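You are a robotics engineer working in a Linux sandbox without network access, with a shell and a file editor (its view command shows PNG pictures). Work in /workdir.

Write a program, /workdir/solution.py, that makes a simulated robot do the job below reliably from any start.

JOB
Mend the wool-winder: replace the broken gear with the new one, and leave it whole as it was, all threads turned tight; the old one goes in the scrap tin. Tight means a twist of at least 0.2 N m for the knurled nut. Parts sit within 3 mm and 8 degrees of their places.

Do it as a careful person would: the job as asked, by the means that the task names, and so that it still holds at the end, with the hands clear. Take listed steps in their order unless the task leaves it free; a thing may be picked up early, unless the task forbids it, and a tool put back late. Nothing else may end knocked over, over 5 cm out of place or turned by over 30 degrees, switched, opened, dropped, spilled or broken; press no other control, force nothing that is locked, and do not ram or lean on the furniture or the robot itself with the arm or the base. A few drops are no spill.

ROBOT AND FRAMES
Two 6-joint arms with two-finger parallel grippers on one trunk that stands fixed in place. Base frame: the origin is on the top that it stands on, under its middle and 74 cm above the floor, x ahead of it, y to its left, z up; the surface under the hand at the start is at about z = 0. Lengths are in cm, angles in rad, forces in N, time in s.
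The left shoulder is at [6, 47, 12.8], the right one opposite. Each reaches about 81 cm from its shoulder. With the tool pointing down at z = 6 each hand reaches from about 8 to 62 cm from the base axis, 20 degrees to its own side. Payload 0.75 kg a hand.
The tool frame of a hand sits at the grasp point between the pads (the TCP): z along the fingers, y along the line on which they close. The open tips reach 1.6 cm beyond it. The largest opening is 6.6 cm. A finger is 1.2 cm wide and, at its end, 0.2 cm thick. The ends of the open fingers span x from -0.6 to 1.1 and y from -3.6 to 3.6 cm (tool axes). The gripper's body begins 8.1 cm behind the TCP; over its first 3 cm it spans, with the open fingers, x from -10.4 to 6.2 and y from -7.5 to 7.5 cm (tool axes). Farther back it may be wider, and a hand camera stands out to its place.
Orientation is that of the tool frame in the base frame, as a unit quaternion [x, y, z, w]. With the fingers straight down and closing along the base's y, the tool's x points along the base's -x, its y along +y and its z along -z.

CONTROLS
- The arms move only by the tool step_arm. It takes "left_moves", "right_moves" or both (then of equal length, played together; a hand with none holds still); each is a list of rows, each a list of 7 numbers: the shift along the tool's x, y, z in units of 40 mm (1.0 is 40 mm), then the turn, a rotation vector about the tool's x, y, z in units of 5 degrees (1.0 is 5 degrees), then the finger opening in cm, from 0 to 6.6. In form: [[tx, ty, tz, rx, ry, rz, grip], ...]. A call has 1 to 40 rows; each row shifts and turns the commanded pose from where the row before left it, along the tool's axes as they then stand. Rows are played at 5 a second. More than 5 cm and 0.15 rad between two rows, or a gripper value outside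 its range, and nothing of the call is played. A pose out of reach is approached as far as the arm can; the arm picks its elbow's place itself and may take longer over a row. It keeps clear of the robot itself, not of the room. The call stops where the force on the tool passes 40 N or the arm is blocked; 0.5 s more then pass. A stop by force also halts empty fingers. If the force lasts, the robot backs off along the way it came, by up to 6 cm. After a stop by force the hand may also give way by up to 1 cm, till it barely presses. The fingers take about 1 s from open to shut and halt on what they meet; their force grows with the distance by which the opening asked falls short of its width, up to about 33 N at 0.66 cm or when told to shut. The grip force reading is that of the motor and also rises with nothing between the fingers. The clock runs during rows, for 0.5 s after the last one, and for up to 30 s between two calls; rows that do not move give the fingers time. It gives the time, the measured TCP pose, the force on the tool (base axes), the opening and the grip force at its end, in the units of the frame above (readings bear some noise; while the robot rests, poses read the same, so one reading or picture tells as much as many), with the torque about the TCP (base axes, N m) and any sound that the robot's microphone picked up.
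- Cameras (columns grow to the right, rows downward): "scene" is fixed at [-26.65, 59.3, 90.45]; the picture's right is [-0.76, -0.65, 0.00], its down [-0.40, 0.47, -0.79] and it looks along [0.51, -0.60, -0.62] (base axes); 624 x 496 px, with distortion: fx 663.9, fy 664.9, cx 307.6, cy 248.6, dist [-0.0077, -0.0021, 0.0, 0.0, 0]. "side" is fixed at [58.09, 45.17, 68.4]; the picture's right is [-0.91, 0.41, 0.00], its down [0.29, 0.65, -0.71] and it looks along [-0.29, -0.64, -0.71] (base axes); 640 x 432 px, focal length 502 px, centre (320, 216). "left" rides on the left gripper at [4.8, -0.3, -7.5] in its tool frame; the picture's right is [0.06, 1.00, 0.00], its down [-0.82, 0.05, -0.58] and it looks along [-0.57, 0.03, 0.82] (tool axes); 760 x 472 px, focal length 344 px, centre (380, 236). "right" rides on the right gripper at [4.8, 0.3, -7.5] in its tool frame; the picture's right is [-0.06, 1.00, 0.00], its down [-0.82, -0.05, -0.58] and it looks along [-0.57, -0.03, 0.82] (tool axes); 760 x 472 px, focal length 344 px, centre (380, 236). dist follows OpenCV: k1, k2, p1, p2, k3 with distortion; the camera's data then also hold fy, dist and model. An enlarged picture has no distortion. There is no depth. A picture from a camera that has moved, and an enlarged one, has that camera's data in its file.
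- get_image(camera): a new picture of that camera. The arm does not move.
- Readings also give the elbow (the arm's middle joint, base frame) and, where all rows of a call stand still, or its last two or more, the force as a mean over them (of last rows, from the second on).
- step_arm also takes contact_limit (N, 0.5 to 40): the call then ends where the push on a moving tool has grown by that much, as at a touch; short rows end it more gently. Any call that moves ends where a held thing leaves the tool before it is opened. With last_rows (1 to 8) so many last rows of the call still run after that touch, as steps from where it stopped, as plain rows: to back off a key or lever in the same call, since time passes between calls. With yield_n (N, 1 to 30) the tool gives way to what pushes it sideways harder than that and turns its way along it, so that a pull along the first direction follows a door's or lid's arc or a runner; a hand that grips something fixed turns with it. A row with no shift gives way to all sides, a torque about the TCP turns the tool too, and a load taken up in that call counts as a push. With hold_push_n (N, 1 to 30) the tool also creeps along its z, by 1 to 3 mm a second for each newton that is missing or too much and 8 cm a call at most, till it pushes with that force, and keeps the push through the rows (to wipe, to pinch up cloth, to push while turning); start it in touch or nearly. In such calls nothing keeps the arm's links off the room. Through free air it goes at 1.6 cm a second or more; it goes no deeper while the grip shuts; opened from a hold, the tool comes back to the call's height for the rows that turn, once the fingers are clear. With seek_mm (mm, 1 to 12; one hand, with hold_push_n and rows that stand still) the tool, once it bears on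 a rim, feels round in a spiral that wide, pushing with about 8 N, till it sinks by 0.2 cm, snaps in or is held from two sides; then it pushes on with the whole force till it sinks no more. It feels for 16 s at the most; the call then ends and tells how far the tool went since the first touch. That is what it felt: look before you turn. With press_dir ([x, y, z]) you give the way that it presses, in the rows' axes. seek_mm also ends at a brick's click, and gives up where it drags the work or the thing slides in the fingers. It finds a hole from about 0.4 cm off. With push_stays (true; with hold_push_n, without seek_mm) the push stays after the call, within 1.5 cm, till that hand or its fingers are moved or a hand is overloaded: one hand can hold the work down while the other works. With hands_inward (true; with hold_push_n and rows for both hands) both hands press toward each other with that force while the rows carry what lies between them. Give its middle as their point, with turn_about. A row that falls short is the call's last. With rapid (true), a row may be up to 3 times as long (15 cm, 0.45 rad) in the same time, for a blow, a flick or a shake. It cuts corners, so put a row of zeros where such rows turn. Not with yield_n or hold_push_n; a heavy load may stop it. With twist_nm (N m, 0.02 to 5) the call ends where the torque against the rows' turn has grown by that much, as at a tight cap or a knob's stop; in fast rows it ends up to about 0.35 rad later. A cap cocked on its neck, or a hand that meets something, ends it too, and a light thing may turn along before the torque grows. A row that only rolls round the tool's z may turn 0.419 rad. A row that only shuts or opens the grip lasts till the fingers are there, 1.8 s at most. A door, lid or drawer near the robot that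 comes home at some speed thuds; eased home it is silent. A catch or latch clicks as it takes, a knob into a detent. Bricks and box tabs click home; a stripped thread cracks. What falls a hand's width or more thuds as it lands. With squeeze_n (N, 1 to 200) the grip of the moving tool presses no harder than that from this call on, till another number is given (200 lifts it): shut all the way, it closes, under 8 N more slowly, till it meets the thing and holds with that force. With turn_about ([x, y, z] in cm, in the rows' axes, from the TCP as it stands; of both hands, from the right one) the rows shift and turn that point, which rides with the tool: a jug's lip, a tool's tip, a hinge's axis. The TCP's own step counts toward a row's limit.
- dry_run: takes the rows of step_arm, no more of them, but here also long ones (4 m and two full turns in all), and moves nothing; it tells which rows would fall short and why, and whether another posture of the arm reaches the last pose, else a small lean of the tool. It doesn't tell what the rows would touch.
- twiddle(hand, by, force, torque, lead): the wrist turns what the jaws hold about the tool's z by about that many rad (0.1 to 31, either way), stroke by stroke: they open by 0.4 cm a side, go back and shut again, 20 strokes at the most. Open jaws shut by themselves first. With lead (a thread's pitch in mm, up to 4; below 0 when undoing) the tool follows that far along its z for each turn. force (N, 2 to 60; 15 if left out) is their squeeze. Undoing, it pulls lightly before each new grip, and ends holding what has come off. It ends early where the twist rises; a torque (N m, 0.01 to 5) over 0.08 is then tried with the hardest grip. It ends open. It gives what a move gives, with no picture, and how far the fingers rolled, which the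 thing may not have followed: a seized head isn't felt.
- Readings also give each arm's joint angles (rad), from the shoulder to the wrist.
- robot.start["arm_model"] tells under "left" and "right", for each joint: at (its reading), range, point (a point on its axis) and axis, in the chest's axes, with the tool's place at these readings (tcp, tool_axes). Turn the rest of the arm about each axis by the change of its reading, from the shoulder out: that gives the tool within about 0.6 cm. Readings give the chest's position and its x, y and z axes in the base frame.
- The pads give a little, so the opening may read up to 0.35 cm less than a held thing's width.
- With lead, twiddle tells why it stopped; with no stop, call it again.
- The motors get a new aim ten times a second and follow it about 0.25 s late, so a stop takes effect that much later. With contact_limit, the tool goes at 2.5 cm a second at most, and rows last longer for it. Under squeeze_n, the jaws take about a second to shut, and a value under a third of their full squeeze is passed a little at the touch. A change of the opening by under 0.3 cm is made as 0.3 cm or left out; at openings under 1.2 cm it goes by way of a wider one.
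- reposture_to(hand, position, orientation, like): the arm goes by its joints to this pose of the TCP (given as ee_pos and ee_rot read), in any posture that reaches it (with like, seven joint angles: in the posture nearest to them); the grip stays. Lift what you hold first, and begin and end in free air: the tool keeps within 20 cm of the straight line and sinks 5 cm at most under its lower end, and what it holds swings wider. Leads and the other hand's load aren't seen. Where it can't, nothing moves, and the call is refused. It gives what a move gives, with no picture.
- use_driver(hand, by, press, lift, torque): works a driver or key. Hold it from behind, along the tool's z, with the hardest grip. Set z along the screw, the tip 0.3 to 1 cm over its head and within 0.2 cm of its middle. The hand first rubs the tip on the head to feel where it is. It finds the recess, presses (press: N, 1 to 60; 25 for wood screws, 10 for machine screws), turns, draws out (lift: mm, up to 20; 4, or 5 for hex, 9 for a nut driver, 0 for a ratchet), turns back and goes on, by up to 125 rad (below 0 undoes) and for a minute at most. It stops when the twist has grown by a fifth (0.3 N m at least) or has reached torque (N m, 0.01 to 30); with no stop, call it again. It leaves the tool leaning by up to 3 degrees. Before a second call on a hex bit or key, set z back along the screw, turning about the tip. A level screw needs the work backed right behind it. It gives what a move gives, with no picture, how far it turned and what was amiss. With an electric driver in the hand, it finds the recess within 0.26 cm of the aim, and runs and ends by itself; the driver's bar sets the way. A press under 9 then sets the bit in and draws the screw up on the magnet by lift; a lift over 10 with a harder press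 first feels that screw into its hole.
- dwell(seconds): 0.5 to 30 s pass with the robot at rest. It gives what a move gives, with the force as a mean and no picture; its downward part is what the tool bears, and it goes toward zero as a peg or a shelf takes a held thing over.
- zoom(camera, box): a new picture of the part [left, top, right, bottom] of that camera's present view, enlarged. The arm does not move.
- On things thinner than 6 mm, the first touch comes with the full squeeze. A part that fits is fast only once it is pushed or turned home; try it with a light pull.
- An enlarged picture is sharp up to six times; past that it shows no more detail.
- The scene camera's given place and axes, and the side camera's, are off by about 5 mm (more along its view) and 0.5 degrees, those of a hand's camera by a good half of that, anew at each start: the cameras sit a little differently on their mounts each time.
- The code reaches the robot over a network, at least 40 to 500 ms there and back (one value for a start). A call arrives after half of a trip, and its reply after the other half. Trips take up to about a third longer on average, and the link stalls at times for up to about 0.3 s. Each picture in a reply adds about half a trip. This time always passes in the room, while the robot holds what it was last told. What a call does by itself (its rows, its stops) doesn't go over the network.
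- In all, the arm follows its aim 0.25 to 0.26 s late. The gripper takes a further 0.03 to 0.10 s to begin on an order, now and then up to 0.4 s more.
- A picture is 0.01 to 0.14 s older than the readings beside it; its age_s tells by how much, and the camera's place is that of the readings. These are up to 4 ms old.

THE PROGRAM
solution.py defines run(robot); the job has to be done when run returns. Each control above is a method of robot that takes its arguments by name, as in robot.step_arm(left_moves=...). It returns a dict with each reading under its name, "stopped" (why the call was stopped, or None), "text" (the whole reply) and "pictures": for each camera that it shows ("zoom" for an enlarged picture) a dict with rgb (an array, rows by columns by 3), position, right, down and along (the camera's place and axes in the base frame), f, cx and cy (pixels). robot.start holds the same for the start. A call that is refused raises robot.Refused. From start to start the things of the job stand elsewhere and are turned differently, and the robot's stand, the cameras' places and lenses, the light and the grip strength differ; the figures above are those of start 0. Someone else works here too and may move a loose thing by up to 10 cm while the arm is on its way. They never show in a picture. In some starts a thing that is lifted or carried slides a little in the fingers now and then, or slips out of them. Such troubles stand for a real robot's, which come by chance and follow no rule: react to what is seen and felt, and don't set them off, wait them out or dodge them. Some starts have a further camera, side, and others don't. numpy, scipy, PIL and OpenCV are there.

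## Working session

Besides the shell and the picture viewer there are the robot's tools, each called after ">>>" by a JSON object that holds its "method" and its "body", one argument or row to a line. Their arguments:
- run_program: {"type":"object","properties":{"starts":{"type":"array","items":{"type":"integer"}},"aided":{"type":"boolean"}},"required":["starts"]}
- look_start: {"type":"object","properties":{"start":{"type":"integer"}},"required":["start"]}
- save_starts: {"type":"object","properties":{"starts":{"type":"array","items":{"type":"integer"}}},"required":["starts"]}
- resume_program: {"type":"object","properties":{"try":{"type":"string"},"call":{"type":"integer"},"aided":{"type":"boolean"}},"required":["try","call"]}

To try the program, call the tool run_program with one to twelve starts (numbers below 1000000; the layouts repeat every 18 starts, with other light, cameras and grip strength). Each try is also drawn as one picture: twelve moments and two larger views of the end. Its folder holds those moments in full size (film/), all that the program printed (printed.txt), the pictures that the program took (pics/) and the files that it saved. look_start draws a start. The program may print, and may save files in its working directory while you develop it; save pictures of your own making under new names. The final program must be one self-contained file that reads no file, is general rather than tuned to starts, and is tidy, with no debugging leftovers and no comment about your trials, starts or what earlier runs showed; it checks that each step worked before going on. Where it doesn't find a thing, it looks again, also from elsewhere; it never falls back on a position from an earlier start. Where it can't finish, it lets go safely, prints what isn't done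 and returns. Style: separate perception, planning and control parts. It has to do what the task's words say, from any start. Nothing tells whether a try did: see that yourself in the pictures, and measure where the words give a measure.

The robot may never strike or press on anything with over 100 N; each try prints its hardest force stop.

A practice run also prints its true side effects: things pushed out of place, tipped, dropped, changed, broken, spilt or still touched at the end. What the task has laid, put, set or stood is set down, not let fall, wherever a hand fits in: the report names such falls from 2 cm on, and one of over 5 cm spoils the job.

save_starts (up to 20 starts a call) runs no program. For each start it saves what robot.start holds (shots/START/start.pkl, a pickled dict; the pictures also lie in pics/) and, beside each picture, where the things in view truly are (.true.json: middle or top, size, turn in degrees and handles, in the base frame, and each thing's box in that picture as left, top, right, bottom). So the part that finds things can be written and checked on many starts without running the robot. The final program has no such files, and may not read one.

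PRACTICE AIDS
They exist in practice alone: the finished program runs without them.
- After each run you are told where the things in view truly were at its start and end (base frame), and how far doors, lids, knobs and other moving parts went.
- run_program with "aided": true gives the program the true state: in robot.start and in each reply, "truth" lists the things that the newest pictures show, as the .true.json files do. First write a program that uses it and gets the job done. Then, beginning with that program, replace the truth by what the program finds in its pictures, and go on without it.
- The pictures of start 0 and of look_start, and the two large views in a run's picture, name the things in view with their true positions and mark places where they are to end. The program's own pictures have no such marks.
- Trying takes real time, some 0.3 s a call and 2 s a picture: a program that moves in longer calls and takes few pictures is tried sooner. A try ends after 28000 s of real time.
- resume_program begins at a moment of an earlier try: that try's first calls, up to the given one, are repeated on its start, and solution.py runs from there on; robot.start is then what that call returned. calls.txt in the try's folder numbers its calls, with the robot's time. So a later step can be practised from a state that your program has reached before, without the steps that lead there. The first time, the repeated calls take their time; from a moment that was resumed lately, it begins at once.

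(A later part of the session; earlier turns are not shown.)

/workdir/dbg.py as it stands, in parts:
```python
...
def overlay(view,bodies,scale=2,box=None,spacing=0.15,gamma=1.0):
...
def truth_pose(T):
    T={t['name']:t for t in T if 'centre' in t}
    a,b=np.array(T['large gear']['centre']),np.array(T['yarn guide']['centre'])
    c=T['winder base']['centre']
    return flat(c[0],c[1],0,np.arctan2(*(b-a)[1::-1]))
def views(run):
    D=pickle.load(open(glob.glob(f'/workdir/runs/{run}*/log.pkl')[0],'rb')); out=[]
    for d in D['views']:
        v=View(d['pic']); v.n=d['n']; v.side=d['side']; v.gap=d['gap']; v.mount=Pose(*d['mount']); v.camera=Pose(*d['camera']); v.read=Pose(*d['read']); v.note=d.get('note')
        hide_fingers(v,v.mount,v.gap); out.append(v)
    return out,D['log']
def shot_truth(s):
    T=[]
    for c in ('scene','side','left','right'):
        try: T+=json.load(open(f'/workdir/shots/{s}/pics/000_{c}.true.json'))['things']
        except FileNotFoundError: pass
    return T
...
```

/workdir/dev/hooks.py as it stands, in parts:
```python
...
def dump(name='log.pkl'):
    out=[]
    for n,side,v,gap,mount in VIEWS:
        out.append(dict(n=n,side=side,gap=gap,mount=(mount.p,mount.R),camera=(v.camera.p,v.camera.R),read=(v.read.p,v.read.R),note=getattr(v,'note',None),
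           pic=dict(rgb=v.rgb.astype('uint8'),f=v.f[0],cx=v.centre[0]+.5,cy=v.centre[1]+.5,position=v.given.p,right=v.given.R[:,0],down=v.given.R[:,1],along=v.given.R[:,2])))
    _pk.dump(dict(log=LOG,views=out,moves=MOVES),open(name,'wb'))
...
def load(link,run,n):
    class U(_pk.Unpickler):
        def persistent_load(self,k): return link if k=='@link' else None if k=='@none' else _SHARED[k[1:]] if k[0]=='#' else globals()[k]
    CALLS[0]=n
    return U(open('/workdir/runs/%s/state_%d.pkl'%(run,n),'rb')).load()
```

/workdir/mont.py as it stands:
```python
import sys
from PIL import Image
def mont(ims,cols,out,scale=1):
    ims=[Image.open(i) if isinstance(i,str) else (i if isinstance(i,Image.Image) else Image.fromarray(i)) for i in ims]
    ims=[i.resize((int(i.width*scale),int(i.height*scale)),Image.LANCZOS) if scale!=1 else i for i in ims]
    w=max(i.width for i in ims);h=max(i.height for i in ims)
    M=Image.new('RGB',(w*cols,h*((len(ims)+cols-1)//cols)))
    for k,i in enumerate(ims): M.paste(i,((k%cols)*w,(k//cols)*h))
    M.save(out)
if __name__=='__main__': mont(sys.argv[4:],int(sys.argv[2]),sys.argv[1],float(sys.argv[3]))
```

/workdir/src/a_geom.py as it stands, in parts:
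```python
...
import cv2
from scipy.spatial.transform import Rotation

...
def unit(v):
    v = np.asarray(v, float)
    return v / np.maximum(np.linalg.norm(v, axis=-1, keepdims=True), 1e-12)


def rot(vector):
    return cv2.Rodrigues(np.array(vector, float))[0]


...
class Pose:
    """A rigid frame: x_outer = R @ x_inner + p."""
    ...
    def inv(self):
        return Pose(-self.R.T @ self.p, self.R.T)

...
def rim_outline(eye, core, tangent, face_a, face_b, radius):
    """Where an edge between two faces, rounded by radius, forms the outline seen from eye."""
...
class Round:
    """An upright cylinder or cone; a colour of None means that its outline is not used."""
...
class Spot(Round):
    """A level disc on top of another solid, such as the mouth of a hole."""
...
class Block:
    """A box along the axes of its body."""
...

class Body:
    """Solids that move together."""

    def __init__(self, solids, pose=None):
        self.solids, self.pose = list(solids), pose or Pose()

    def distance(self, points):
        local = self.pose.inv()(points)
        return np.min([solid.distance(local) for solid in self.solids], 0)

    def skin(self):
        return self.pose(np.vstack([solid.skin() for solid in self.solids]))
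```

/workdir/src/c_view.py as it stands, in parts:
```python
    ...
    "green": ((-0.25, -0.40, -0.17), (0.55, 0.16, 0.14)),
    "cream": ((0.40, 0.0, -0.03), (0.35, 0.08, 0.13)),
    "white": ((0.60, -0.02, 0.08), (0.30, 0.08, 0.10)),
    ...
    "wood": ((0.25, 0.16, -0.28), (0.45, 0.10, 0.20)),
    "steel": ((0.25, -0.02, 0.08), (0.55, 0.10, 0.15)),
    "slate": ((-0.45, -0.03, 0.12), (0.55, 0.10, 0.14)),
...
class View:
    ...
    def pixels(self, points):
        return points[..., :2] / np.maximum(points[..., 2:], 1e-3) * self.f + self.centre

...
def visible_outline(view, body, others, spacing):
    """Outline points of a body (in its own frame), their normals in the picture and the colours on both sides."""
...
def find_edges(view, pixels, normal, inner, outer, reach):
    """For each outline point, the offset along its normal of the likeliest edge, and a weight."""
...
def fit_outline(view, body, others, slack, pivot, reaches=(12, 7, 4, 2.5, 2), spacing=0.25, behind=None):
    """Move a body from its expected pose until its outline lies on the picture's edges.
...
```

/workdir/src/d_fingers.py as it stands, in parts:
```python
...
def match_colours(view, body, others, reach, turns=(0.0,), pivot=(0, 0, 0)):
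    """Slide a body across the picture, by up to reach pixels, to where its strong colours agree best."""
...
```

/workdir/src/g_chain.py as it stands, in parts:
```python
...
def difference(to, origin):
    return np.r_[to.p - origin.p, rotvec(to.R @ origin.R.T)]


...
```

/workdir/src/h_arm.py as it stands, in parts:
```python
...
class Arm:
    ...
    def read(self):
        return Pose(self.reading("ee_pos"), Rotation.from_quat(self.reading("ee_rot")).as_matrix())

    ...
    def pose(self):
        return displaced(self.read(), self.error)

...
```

```bash
cd /workdir; sed 's/array//g' runs/017_start12/printed.txt | cut -c1-330
```

```text
   stroke 0 dz 0.09 [-0.38  0.04 -0.33] [-0.1 -1.5  0.8] [0.07, 0.32, -0.01] 2.45 (([28.8,  8.8,  5.7]), -139.0, 0) (([30. , -3.2,  3.5]), -84.0, 0)
   stroke 1 dz 0.24 [-0.4   0.12 -0.33] [ 2.3 -4.   1.6] [0.14, 0.42, 0.01] 2.45 (([28.8,  8.8,  5.8]), -180.0, 0) (([30. , -3.2,  3.5]), -84.0, 0)
      test 0.00 [-0.5  0.6 -6. ]
   stroke 2 dz 0.30 [-0.4   0.03 -0.24] [ 0.8 -3.2 -0.1] [0.14, 0.33, -0.04] 2.48 (([28.8,  8.8,  5.9]), 138.0, 0) (([30. , -3.2,  3.5]), -84.0, 0)
      test 0.04 [ -3.7   2.9 -13.8]
   stroke 3 dz 0.39 [-0.36  0.04 -0.18] [-1.4  0.3 -3.2] [-0.11, 0.23, 0.01] 2.48 (([28.8,  8.8,  6. ]), 96.0, 0) (([30. , -3.1,  3.5]), -84.0, 0)
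      test 0.07 [ -4.2   3.7 -11.9]
   stroke 4 dz 0.52 [-0.32  0.24 -0.16] [ 2.2 -7.2 -0.5] [0.24, 0.16, -0.05] 2.45 (([28.7,  8.8,  6.1]), 56.0, 0) (([30. , -3.1,  3.5]), -84.0, 0)
      test 0.02 [ -2.    1.2 -14.2]
   stroke 5 dz 0.59 [-0.32  0.14 -0.08] [ 0.8 -2.5 -7.1] [0.01, 0.37, 0.02] 2.45 (([28.7,  8.9,  6.2]), 18.0, 0) (([30. , -3. ,  3.5]), -84.0, 0)
      test 0.02 [ -1.3  -0.5 -11.7]
   stroke 6 dz 0.74 [-0.43  0.17 -0.08] [ 2.7 -5.  -0.3] [0.12, 0.06, 0.01] 2.45 (([28.8,  8.9,  6.3]), -23.0, 1) (([30. , -3. ,  3.5]), -84.0, 0)
      test 0.12 [ 1.6 -1.9 -8.3]
   stroke 7 dz 0.90 [-0.43  0.11 -0.09] [ 0.6 -1.5 -3.5] [-0.03, 0.03, 0.03] 2.45 (([28.8,  8.9,  6.3]), -58.0, 0) (([30.1, -3. ,  3.5]), -84.0, 0)
      test 0.13 [ 0.3 -1.7 -7.3]
   stroke 8 dz 1.05 [-0.47  0.08 -0.09] [ 0.3 -1.7 -5.1] [-0.08, 0.01, -0.01] 2.42 (([28.8,  8.9,  6.3]), -97.0, 1) (([30.1, -3. ,  3.5]), -84.0, 0)
      test 0.12 [ 0.6 -1.9 -6.7]
   #251 off l p [29.06  8.34 10.93] lean [-1.01 -0.06] cmd-read [-0.3  -0.15  0.37] F [ 0.9 -0.5 -5.8] T [-0.23, -0.06, 0.0] gap 3.53 0.1
(([28.8,  8.9,  6.2]), -97.0, 0) (([30.1, -3. ,  3.5]), -84.0, 0)
   #252 step_arm {} | None | left hand out of reach, approached as far as the arm can: row 5 (row 5: joint 6 at its end (1 is at the shoulder); short by 1.1 cm and 0.0 rad)
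   #256 step_arm {} | None | left hand out of reach, approached as far as the arm can: row 2 (row 2: joint 6 at its end (1 is at the shoulder); short by 0.6 cm and 0.017 rad)
   #256 parked l p [35.5  20.05  6.33] lean [-0.91 -0.6 ] cmd-read [0. 0. 0.] F [-3.7  3.3  0.8] T [0.1, -0.01, 0.01] gap 3.53 0.0
   #259 step_arm {} | None | left hand out of reach, approached as far as the arm can: row 6 (row 6: joint 6 at its end (1 is at the shoulder); short by 0.8 cm and 0.017 rad)
   TRUE knurled nut [28.8, 8.9, 6.2] y-97.0 t0; knurled nut [30.9, -11.1, 5.6] y-84.0 t0
== checkpoint 265 
   settle False 7 [-0.27  0.34  0.3 ]
   stroke 0 dz 0.06 [ 0.01 -0.23 -1.09] [-1.5  1.1 -2.4] [-0.21, -0.1, -0.07] 2.45 (([ 30.9, -11.1,   5.7]), -132.0, 0) (([30. , -3.1,  3.5]), -84.0, 0)
   stroke 1 dz 0.18 [ 0.03 -0.22 -1.06] [-1.3  1.4 -0.6] [-0.12, -0.01, -0.08] 2.45 (([ 30.9, -11.1,   5.8]), -176.0, 0) (([30.1, -3.1,  3.5]), -84.0, 0)
      test -0.01 [ -6.2  -3.5 -11.5]
   stroke 2 dz 0.23 [ 0.04 -0.19 -0.96] [0.2 4.1 0.2] [-0.36, -0.03, 0.03] 2.45 (([ 30.8, -11.2,   5.9]), 140.0, 0) (([30. , -3.1,  3.5]), -84.0, 0)
      test 0.01 [ -2.9  -0.4 -10.1]
   stroke 3 dz 0.34 [ 0.02 -0.17 -0.92] [ 0.2  3.8 -0.1] [-0.36, -0.06, -0.03] 2.45 (([ 30.9, -11.2,   6. ]), 96.0, 0) (([30.1, -3.1,  3.5]), -84.0, 0)
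      test -0.02 [ -4.8  -2.2 -12.1]
   stroke 4 dz 0.37 [ 0.04 -0.16 -0.8 ] [ 1.5  4.9 -0.2] [-0.34, 0.0, 0.01] 2.45 (([ 30.8, -11.2,   6.1]), 51.0, 0) (([30. , -3.2,  3.5]), -84.0, 0)
      test 0.01 [-2.5 -0.7 -9.1]
   stroke 5 dz 0.45 [ 0.1  -0.09 -0.73] [-0.6  2.8  0.2] [-0.37, 0.01, 0.01] 2.45 (([ 30.8, -11.3,   6.2]), 8.0, 0) (([30. , -3.2,  3.5]), -84.0, 0)
      test 0.00 [-3.9 -2.3 -9.7]
   stroke 6 dz 0.64 [-0.01 -0.15 -0.77] [-0.1  3.8 -2.6] [-0.11, -0.01, 0.03] 2.45 (([ 30.8, -11.3,   6.3]), -37.0, 0) (([30.1, -3.2,  3.5]), -84.0, 0)
      test 0.14 [-0.8  1.3 -6.6]
   stroke 7 dz 0.79 [ 0.   -0.13 -0.77] [ 2.4  5.9 -0.6] [-0.26, 0.15, 0.04] 2.45 (([ 30.9, -11.3,   6.3]), -78.0, 0) (([30.1, -3.2,  3.5]), -84.0, 0)
      test 0.01 [-2.5 -0.4 -5.1]
   stroke 8 dz 0.87 [ 0.07 -0.12 -0.7 ] [2.9 5.8 0.2] [-0.2, 0.13, 0.03] 2.45 (([ 30.9, -11.3,   6.3]), -120.0, 0) (([30.1, -3.2,  3.5]), -84.0, 0)
      test 0.09 [-1.5  1.9 -2.7]
   #346 off r p [ 31.28 -11.44   9.67] lean [0.16 0.02] cmd-read [-0.04 -0.03  0.1 ] F [ 0.4  0.5 -6.7] T [0.26, -0.13, -0.06] gap 3.46 0.1
(([ 30.9, -11.3,   6.2]), -113.0, 0) (([30.1, -3.2,  3.5]), -84.0, 0)
   #351 parked r p [ 25.08 -25.96   5.08] lean [ 1.1  -0.37] cmd-read [-0.37 -0.3  -1.44] F [-1.3 -2.3  3.5] T [-0.07, 0.05, 0.04] gap 3.46 0.0
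   TRUE knurled nut [28.9, 8.8, 6.2] y-97.0 t0; knurled nut [30.9, -11.3, 6.2] y-113.0 t0
== checkpoint 357 
   #373 bridge r p [29.88 -3.15  5.7 ] lean [-0.28 -0.03] cmd-read [-0.07 -0.18 -0.42] F [3.7 6.8 0.2] T [-0.03, 0.28, 0.01] gap 3.15 33.1
== checkpoint 374 
   up 0.5 [ 3.3  9.2 -5.8] [(([30.1, -3.4,  5.2]), -84.0, 0), (([29.4,  3.9,  5.3]), -87.0, 0), (([30.4, -6.4,  5.3]), -84.0, 0), (([30.1, -3.2,  3.5]), -84.0, 0)]
   up 1.2 [ 3.9 11.7 -8.5] [(([30.1, -3.4,  5.3]), -84.0, 0), (([29.4,  3.9,  5.3]), -87.0, 0), (([30.4, -6.4,  5.3]), -84.0, 0), (([30.1, -3.2,  3.5]), -84.0, 0)]
   up 2 [-0.8  3.6 -9.6] [(([30.2, -3.4,  6.4]), -84.0, 0), (([29.4,  3.8,  5.3]), -87.0, 0), (([30.4, -6.4,  5.3]), -84.0, 0), (([30.1, -3.2,  3.5]), -84.0, 0)]
   up 3.2 [ 3.5  8.5 -4.3] [(([30.5, -3.5,  7.9]), -85.0, 0), (([29.3,  3.9,  5.3]), -86.0, 0), (([30.4, -6.4,  5.3]), -85.0, 0), (([30.1, -3.2,  3.5]), -84.0, 0)]
   up 4.5 [ 2.   1.2 -7.6] [(([30.2, -3.4,  9. ]), -84.0, 0), (([29.3,  3.9,  5.3]), -86.0, 0), (([30.4, -6.4,  5.3]), -85.0, 0), (([30.1, -3.2,  3.5]), -84.0, 0)]
   #389 parked r p [40.42 -4.85  3.12] lean [ 0.41 -0.26] cmd-read [-0.62 -0.49 -3.3 ] F [-10.8 -14.4  10.3] T [0.18, -0.18, 0.0] gap 3.15 33.2
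   TRUE large gear [29.3, 3.9, 5.3] y-86.0 t0; small gear [30.4, -6.4, 5.3] y-85.0 t0; new gear [37.5, -24.5, 1.5] y130.0 t0; bridge plate [40.3, -4.9, 1.8] y-91.0 t21; broken gear [30.0, -2.1, 3.3] y-72.0 t0
== checkpoint 395 
== checkpoint 410 
```

```bash
cd /workdir
python3 - <<'EOF'
exec(open('/workdir/dbg.py').read())
V,L=views('017_start12')
mont([v.rgb.astype('uint8') for v in V[-5:-1]]+sorted(glob.glob('runs/017_start12/pics/*zoom.png'))[-2:],2,'v/a.png')
M=[]
for r in glob.glob('runs/01[4-7]*/log.pkl'): M+=[dict(m,run=r) for m in pickle.load(open(r,'rb'))['moves']]
print(len(M))
for j in range(6):
    X=[];Y=[]
    for p,m in zip(M,M[1:]):
        if p['run']!=m['run'] or p['side']!=m['side'] or np.abs(p['q']-m['q']).max()>.05: continue
        f=lambda m:(np.linalg.solve(m['J'],difference(Pose(*m['cmd']),Pose(*m['read'])))[j],-(m['J'].T@np.r_[m['F']/100,m['T']])[j])
        (a,b),(c,d)=f(p),f(m)
        if a==0 or c==0: continue
        X.append(c-a);Y.append(d-b)
    X=np.array(X);Y=np.array(Y); k=X@Y/(X@X); print(j,len(X),'K %.1f'%k,'res %.2f'%np.std(Y-k*X),'sdY %.2f'%Y.std())
EOF
```

```text
558
0 296 K 52.3 res 0.53 sdY 0.55
1 296 K 64.5 res 1.62 sdY 1.78
2 296 K 217.7 res 1.77 sdY 2.14
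3 296 K 5.6 res 0.20 sdY 0.20
4 296 K -16.2 res 1.02 sdY 1.03
5 296 K 6.3 res 0.06 sdY 0.08
```

View /workdir/v/a.png

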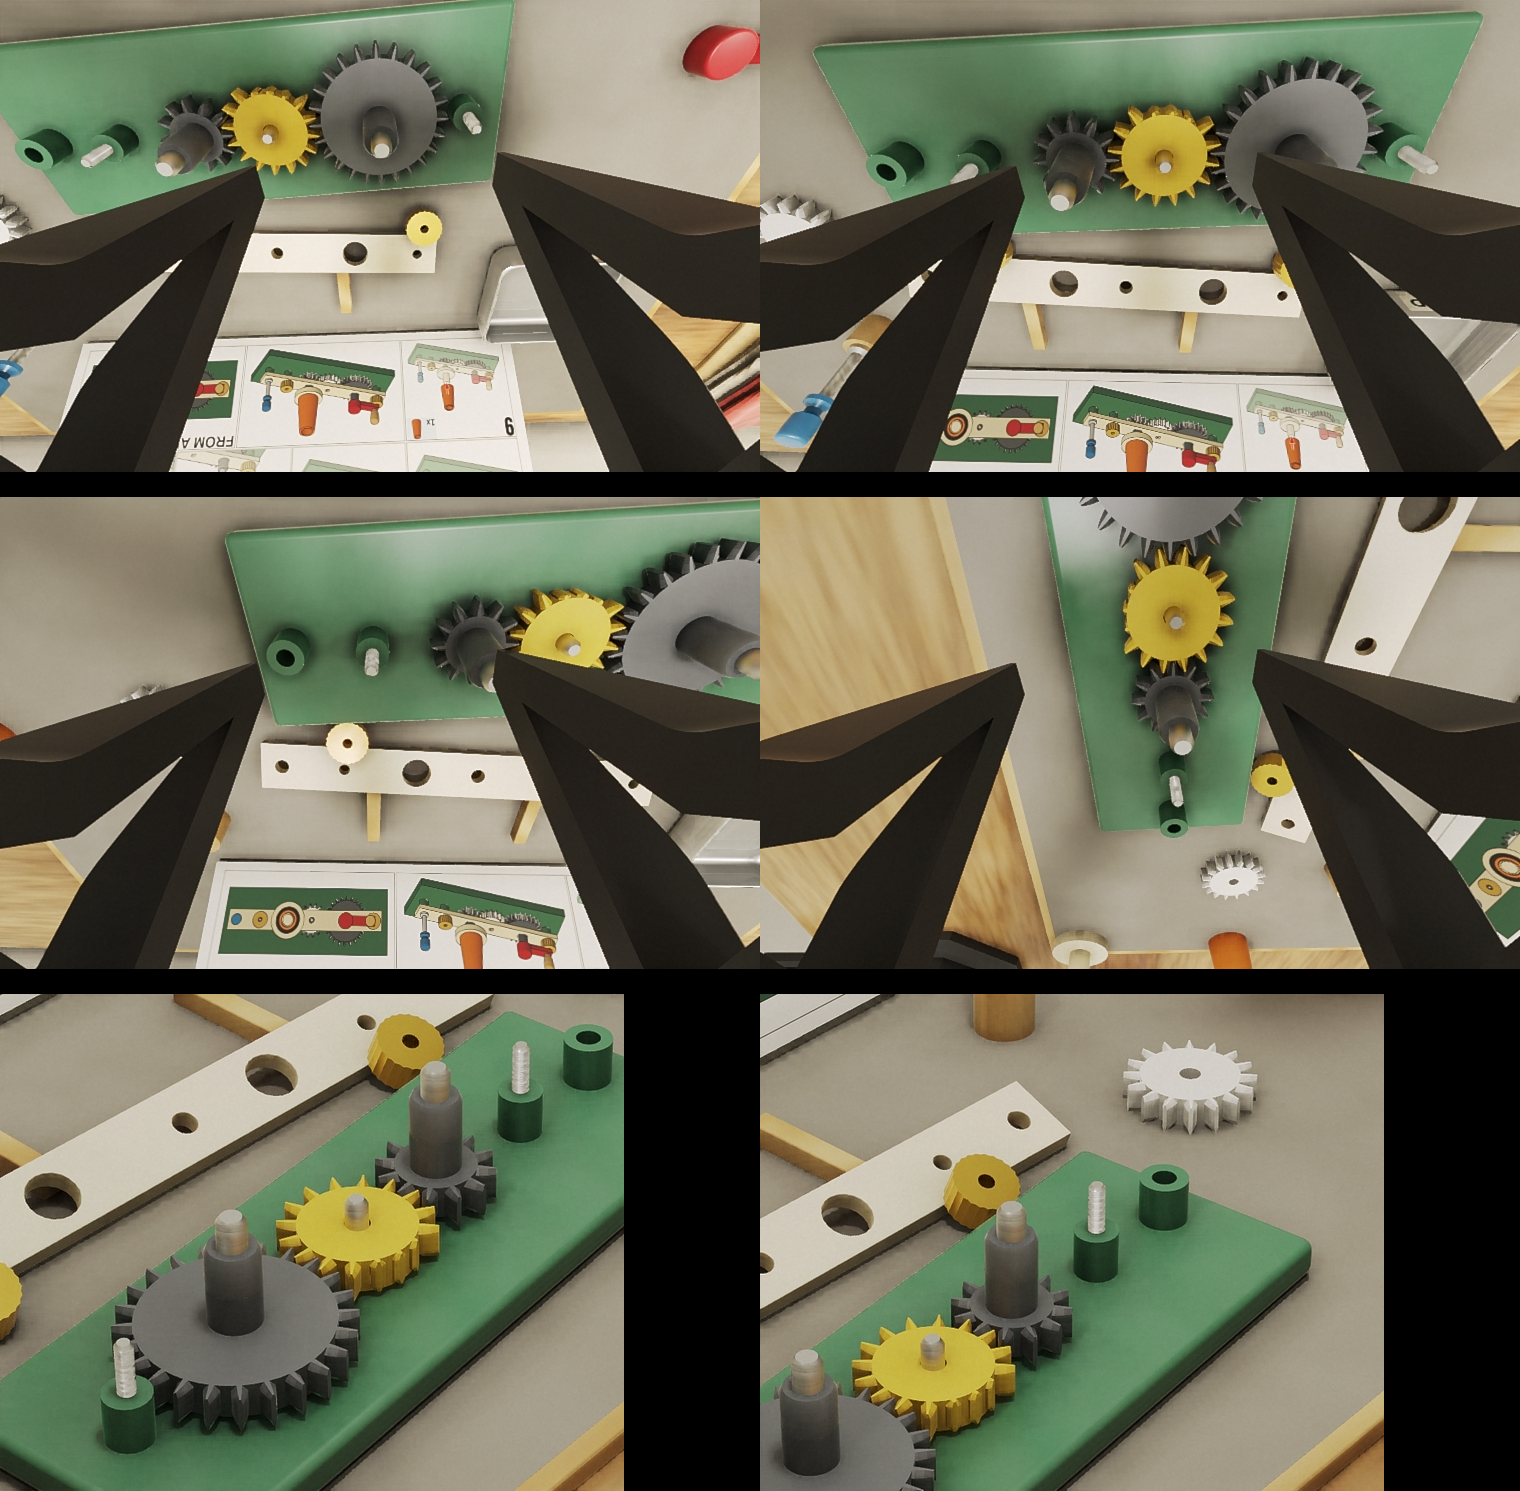

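```bash
cd /workdir; python3 - <<'EOF'
exec(open('/workdir/dbg.py').read())
V,L=views('015_start12'); print([(i,v.n,v.side[0],v.gap) for i,v in enumerate(V)])
V2,L=views('014_start12'); print([(i,v.n,v.side[0],v.gap) for i,v in enumerate(V2)])
def crop(v,b=(230,40,530,320)): return cv2.resize(v.rgb.astype('uint8')[b[1]:b[3],b[0]:b[2]],None,fx=1.7,fy=1.7,interpolation=cv2.INTER_CUBIC)
z=sorted(glob.glob('runs/015_start12/pics/*zoom.png'))
from PIL import Image
held=[v for v in V if v.gap<3]+[v for v in V2 if 1<v.gap<4]
print([(v.n,v.gap) for v in held])
mont([crop(v) for v in held[:11]]+[Image.open(z[-1]).resize((510,405))],4,'v/a.png')
EOF
```

```text
[(0, 87, 'r', 4.55), (1, 89, 'r', 4.55), (2, 91, 'r', 4.55), (3, 94, 'r', 1.65), (4, 96, 'r', 1.65), (5, 98, 'r', 1.65), (6, 102, 'r', 1.65), (7, 106, 'r', 3.53), (8, 109, 'r', 0.0), (9, 113, 'r', 0.0), (10, 126, 'l', 4.97), (11, 133, 'l', 4.97), (12, 137, 'l', 4.97), (13, 151, 'l', 2.48), (14, 160, 'l', 2.48), (15, 163, 'l', 3.64), (16, 166, 'l', 6.58)]
[(0, 6, 'l', 6.61), (1, 9, 'r', 6.61), (2, 13, 'r', 6.61), (3, 16, 'r', 6.61), (4, 22, 'r', 6.61), (5, 26, 'r', 3.64), (6, 30, 'r', 3.46), (7, 33, 'r', 4.69), (8, 36, 'r', 6.61), (9, 40, 'l', 0.0), (10, 42, 'l', 0.0), (11, 50, 'r', 6.61), (12, 52, 'r', 6.61), (13, 54, 'r', 6.61), (14, 69, 'r', 2.06), (15, 75, 'r', 2.06), (16, 78, 'r', 3.25), (17, 81, 'r', 6.54), (18, 85, 'r', 0.0), (19, 93, 'r', 0.0), (20, 101, 'l', 0.0), (21, 105, 'l', 0.0), (22, 112, 'l', 0.0), (23, 132, 'l', 0.0), (24, 138, 'l', 0.0), (25, 141, 'l', 1.19), (26, 144, 'l', 6.54)]
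[(94, 1.65), (96, 1.65), (98, 1.65), (102, 1.65), (109, 0.0), (113, 0.0), (151, 2.48), (160, 2.48), (26, 3.64), (30, 3.46), (69, 2.06), (75, 2.06), (78, 3.25), (141, 1.19)]
```

View /workdir/v/a.png

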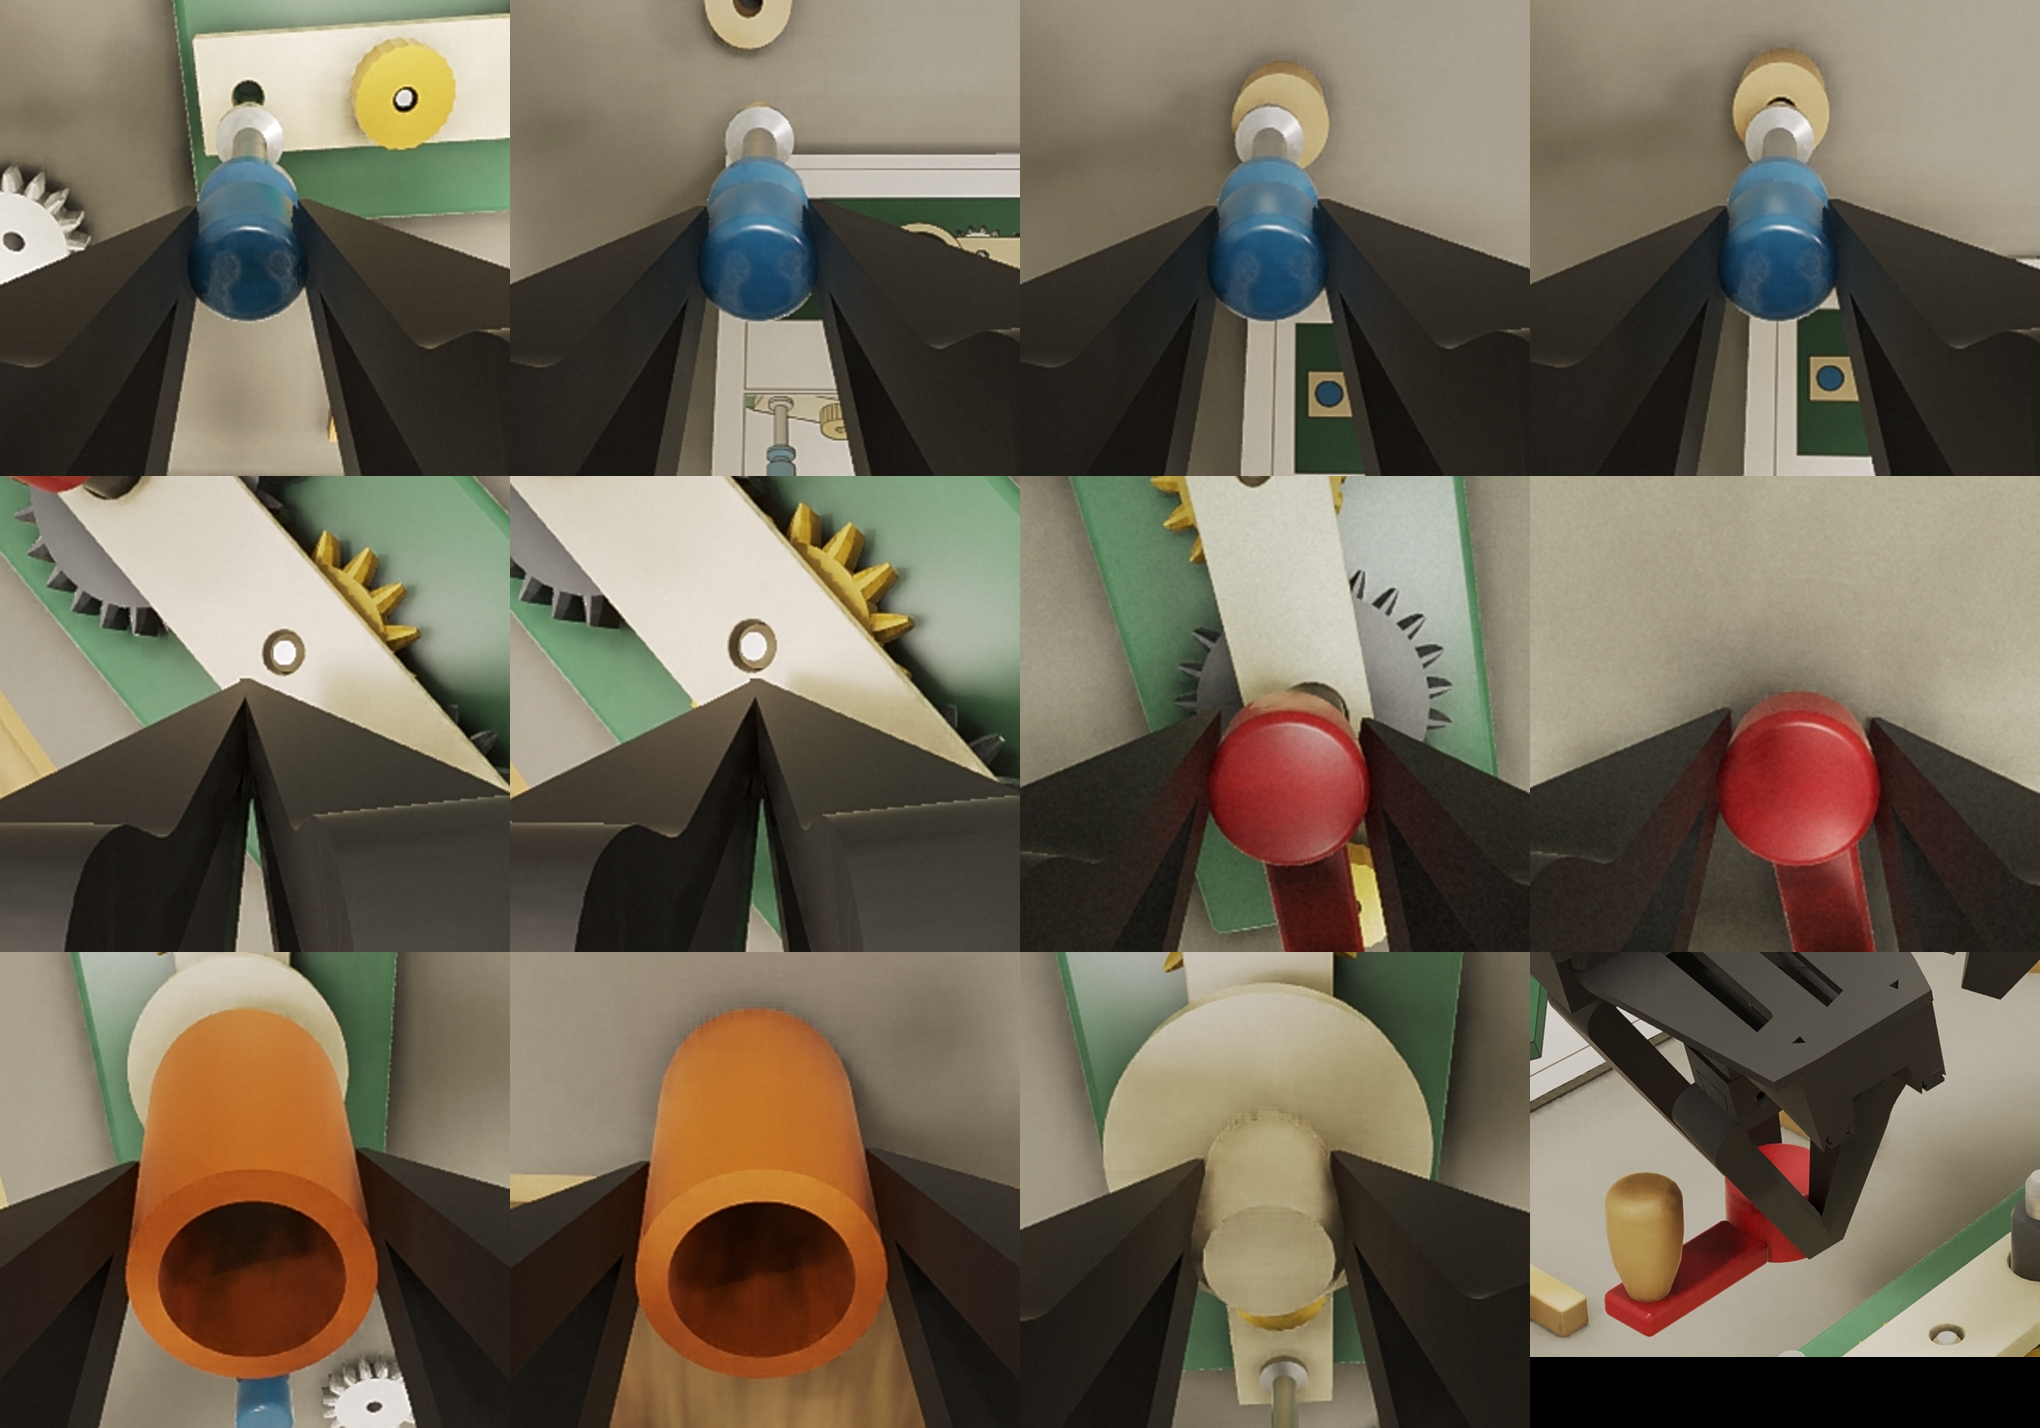

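```bash
cd /workdir; python3 - <<'EOF'
s=open('src/a_geom.py').read()
s=s.replace('from scipy.spatial.transform import Rotation','from scipy.spatial import ConvexHull\nfrom scipy.spatial.transform import Rotation')
a=s.index('class Body:')
s=s[:a]+'''class Hull:
    """The convex hull of some corners. It serves for pictures only."""

    def __init__(self, colour, corners, edges=True):
        self.colour, self.edges = colour, edges
        hull = ConvexHull(corners)
        self.planes = np.unique(hull.equations.round(6), axis=0)
        self.rims = []
        for face, (ends, neighbours) in enumerate(zip(hull.simplices, hull.neighbors)):
            for k, other in enumerate(neighbours):
                a, b = hull.points[np.delete(ends, k)]
                count = int(np.linalg.norm(b - a) / 0.2) * (other > face)
                self.rims += [(a + (i + 0.5) / count * (b - a), unit(b - a), hull.equations[face, :3],
                               hull.equations[other, :3]) for i in range(count)]
        self.rims = np.array(self.rims).transpose(1, 0, 2)

    def outline(self, eye, spacing):
        return rim_outline(eye, *self.rims, 0.0)

    def hit(self, eye, rays):
        closing = rays @ self.planes[:, :3].T
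        with np.errstate(all="ignore"):
            t = -(self.planes[:, :3] @ eye + self.planes[:, 3]) / closing
        enter, leave = np.where(closing < 0, t, -np.inf).max(1), np.where(closing > 0, t, np.inf).min(1)
        return np.where((enter <= leave) & (enter > 0), enter, np.inf)


class Body:
    """Solids that move together; bulk is the simpler shape that stands for them in checks of room."""

    def __init__(self, solids, pose=None, bulk=None):
        self.solids, self.pose = list(solids), pose or Pose()
        self.bulk = bulk or [solid for solid in self.solids if not isinstance(solid, Spot)]

    def at(self, pose):
        return Body(self.solids, pose, self.bulk)

    def distance(self, points):
        local = self.pose.inv()(points)
        return np.min([solid.distance(local) for solid in self.bulk], 0)

    def skin(self):
        return self.pose(np.vstack([solid.skin() for solid in self.bulk]))


'''
open('src/a_geom.py','w').write(s)
s=open('src/c_view.py').read()
s=s.replace('''    "cream":''','''    "post": ((-0.55, -0.50, -0.20), (0.60, 0.25, 0.18)),
    "cream":''').replace('"steel": ((0.25, -0.02, 0.08), (0.55, 0.10, 0.15))','"steel": ((0.35, 0.0, 0.03), (0.45, 0.13, 0.18))')
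open('src/c_view.py','w').write(s)
EOF
cat > cal.py <<'EOF'
exec(open('/workdir/dbg.py').read())
from scipy.optimize import least_squares
from scipy.spatial import cKDTree
from types import SimpleNamespace as NS
T0=dict(bz0=1.1,bz1=2.5,bb=.3,bx=14.5,by=5.2,na=-12,nb=8.1,lx=-7.1,ix=-1.1,sx=3.15,gx=12.3,pr=.85,gr=.9,gh=.42,sr=.28,st=6.1,ir=.38,it=4.9,hr=.8,hz=6.7,hb=.2,nr=.45,nt=7.8,nbv=.15,
  b0=-13.5,b1=13.7,bw=1.6,bz=4.2,bh=.45,bgh=.45,nutr=1.28,nutz=6.3,nuth=.3,c0=2.1,c1=1.5,ct=14.7,ch=1.1,tr=2.9,t0=6.7,t1=7.7,kr=1.3,k1=8.7,kb=.2,aw=.7,a1=7.3,ae=-12.4,kx=-11.5,wr=.85,w0=.55,wb=.45,
  ur=.9,u0=10.2,u1=11.6,ub=.2,fr=.9,f0=9.2,f1=9.5,cr=.75,cz=5.3,rr=.38)
try: T0.update(json.load(open('/workdir/cal.json')))
except FileNotFoundError: pass
def model(t):
    t=NS(**t); R=lambda c,z0,z1,r,x,r1=None,**k: Round(c,z0,z1,r,r1,at=(x,0),**k); S=lambda c,z,r,x: Spot(c,z,r,(x,0))
    m=dict(base=[Block('green',(-t.bx,-t.by,t.bz0),(t.bx,t.by,t.bz1),t.bb),R('post',t.bz1,4.2,t.pr,t.na),R('post',t.bz1,4.2,t.pr,t.nb),R('post',t.bz1,4.2,t.gr,t.gx),S('hole',4.2,t.gh,t.gx),
        R(None,2.7,3.9,3.9,t.lx),R(None,2.7,3.9,2.1,t.sx),R(None,2.7,3.9,2.7,t.ix)]+[R('slate',3.9,t.hz,t.hr,x,bevel=t.hb) for x in(t.lx,t.sx)]+[R('steel',t.hz,t.nt,t.nr,x,bevel=t.nbv) for x in(t.lx,t.sx)],
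      studs=[R('steel',4.2,t.st,t.sr,x,bevel=.1) for x in(t.na,t.nb)]+[R('steel',3.9,t.it,t.ir,t.ix,bevel=.12)],
      bridge=[Block('cream',(t.b0,-t.bw,t.bz),(t.b1,t.bw,5.0)),S('hole',5.,t.bh,t.ix),S('hole',5.,t.bgh,t.gx)],
      nutA=[R('brass',5,t.nutz,t.nutr,t.na),S('hole',t.nutz,t.nuth,t.na)],nutB=[R('brass',5,t.nutz,t.nutr,t.nb),S('hole',t.nutz,t.nuth,t.nb)],
      cone=[R('orange',7.7,t.ct,t.c0,t.sx,t.c1),S('hole',t.ct,t.ch,t.sx)],tt=[R('cream',t.t0,t.t1,t.tr,t.sx),R('cream',7.7,10.7,1.05,t.sx,bevel=.3)],
      crank=[R('red',6.7,t.k1,t.kr,t.lx,bevel=t.kb),Block('red',(t.ae,-t.aw,6.7),(t.lx,t.aw,t.a1),.12),R('wood',t.a1,9.3,t.w0,t.kx,t.wr),R('wood',8.9,10.3,t.wr,t.kx,bevel=t.wb)],
      guide=[R('blue',t.u0,t.u1,t.ur,t.gx,bevel=t.ub),R('blue',t.f0,t.f1,t.fr,t.gx),R('blue',t.f1,t.u0,.6,t.gx,edges=False),R('steel',5.3,t.f0,t.rr,t.gx),R('steel',5.0,t.cz,t.cr,t.gx)])
    return m
ALL='base bridge nutA nutB cone tt crank guide'.split()
def gather():
    out=[]
    for run in ('014_start12','014_start10','014_start4','015_start12','017_start12'):
        V,L=views(run)
        for i,v in enumerate(V):
            if not v.note or 'W' not in v.note: continue
            if run[:3]=='014':
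                k=sum(1 for a,b in zip(V[:i],V[1:i+1]) if a.gap>6 and 1<b.gap<4 and b.side=='right'); names=[n for n in ALL if n not in ['cone','tt'][:k]]
                if k==2: continue
            elif run[:3]=='015': names=[n for n in ALL if n not in('cone','tt') and (n!='guide' or i<3)]
            else: names=['base','studs'] if v.n>395 else ['base','bridge']+(['nutA','nutB'] if v.n<195 else ['nutB'] if v.n<290 else [])
            out.append([v,names,v.camera.inv()@Pose(*v.note['W']),run])
    for run in ('004_start0','004_start4'):
        V,L=views(run); W=truth_pose(shot_truth(int(run[-1])))
        for v in V[::2]:
            b=Body(sum((model(T0)[n] for n in ALL),[]),v.camera.inv()@W); b.pose=match_colours(v,b,[],60,np.radians([-6,-3,0,3,6]))
            f=fit_outline(v,b,[],[2,2,2,.1,.1,.1],W.inv()(v.camera.p),reaches=(20,12,8,5,3,2.5,2))
            if f.share>.6: out.append([v,ALL,f.pose,run])
    return out
def adjust(D,model,T0,rounds=3,sigma=.3,slack=[.3,.3,.3,.02,.02,.02],fixed={}):
  keys=list(T0); t=dict(T0)
  for it in range(rounds):
    H=np.diag([1/fixed.get(k,sigma)**2 for k in keys]); g=H@np.array([T0[k]-t[k] for k in keys]); m=model(t); ms=[model(dict(t,**{k:t[k]+.01})) for k in keys]; E=[]; sh=[]
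    for d in D:
        v,names,P=d[:3]; sol=lambda m: sum((m[n] for n in names),[]); S=sol(m)
        f=fit_outline(v,Body(S,P),[],slack,(0,0,0),reaches=(6,4,3),spacing=.15); d[2]=P=f.pose; sh.append(f.share); eye=P.inv().p
        pts,nrm,inn,out=visible_outline(v,Body(S,P),[],.15); px=v.pixels(P(pts)); off,w=find_edges(v,px,nrm,inn,out,4); w=w/(1+(off/1.5)**2)**2
        drawn=[i for i,s in enumerate(S) if s.edges and s.colour]; O=[S[i].outline(eye,.15)[0] for i in drawn]; own=np.concatenate([[i]*len(o) for i,o in zip(drawn,O)])[cKDTree(np.vstack(O)).query(pts)[1]]
        J=np.zeros((len(pts),len(keys)))
        for c,m2 in enumerate(ms):
            S2=sol(m2)
            for i in drawn:
                if all(np.array_equal(a,b) for a,b in zip(vars(S[i]).values(),vars(S2[i]).values())) or not (own==i).any(): continue
                o2=S2[i].outline(eye,.15)[0]; k=own==i
                if not len(o2): continue
                dd,j=cKDTree(o2).query(pts[k]); J[k,c]=np.sum((v.pixels(P(o2[j]))-px[k])*nrm[k],1)/.01*(dd<.12)
        J=np.where(np.abs(J)>150,0,J)
        Jp=np.array([np.sum((v.pixels((P@Pose(e[:3],rot(e[3:])))(pts))-px)*nrm,1)/1e-4 for e in np.eye(6)*1e-4]).T
        A=np.c_[J,Jp]; Hh=A.T@(A*w[:,None])*.25; gg=A.T@(w*off)*.25; n=len(keys); Hh[n:,n:]+=np.diag(1/np.square(slack))
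        X=Hh[:n,n:]@np.linalg.inv(Hh[n:,n:]); H+=Hh[:n,:n]-X@Hh[n:,:n]; g+=gg[:n]-X@gg[n:]; E.append(off[w>.3])
    dt=np.linalg.solve(H,g); sd=np.sqrt(np.diag(np.linalg.inv(H))); t={k:t[k]+x for k,x in zip(keys,dt)}
    print('round',it,'rms px %.2f'%np.concatenate(E).std(),'share %.2f min %.2f'%(np.mean(sh),min(sh)),'step %.3f'%np.abs(dt).max(),flush=True)
  print(' '.join('%s=%.3f(%.0f)'%(k,t[k],s*1000) for k,s in zip(keys,sd))); return t
if __name__=='__main__':
    D=gather(); print(len(D)); t=adjust(D,model,T0,4,fixed=dict(bx=.002,by=.03)); json.dump(t,open('cal.json','w'))
    m=model(t); mont([overlay(v,[Body(sum((m[n] for n in names),[]),P)],2,spacing=.12) for v,names,P,r in [[d for d in D if 'studs' in d[1]][0],D[2]]],1,'v/a.png')
EOF
time python3 cal.py
```

```text
Traceback (most recent call last):
  File "/workdir/cal.py", line 66, in <module>
    D=gather(); print(len(D)); t=adjust(D,model,T0,4,fixed=dict(bx=.002,by=.03)); json.dump(t,open('cal.json','w'))
  File "/workdir/cal.py", line 35, in gather
    V,L=views(run); W=truth_pose(shot_truth(int(run[-1])))
        ~~~~~^^^^^
  File "<string>", line 25, in views
KeyError: 'views'

real	0m2.033s
user	0m1.149s
sys	0m0.767s
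```

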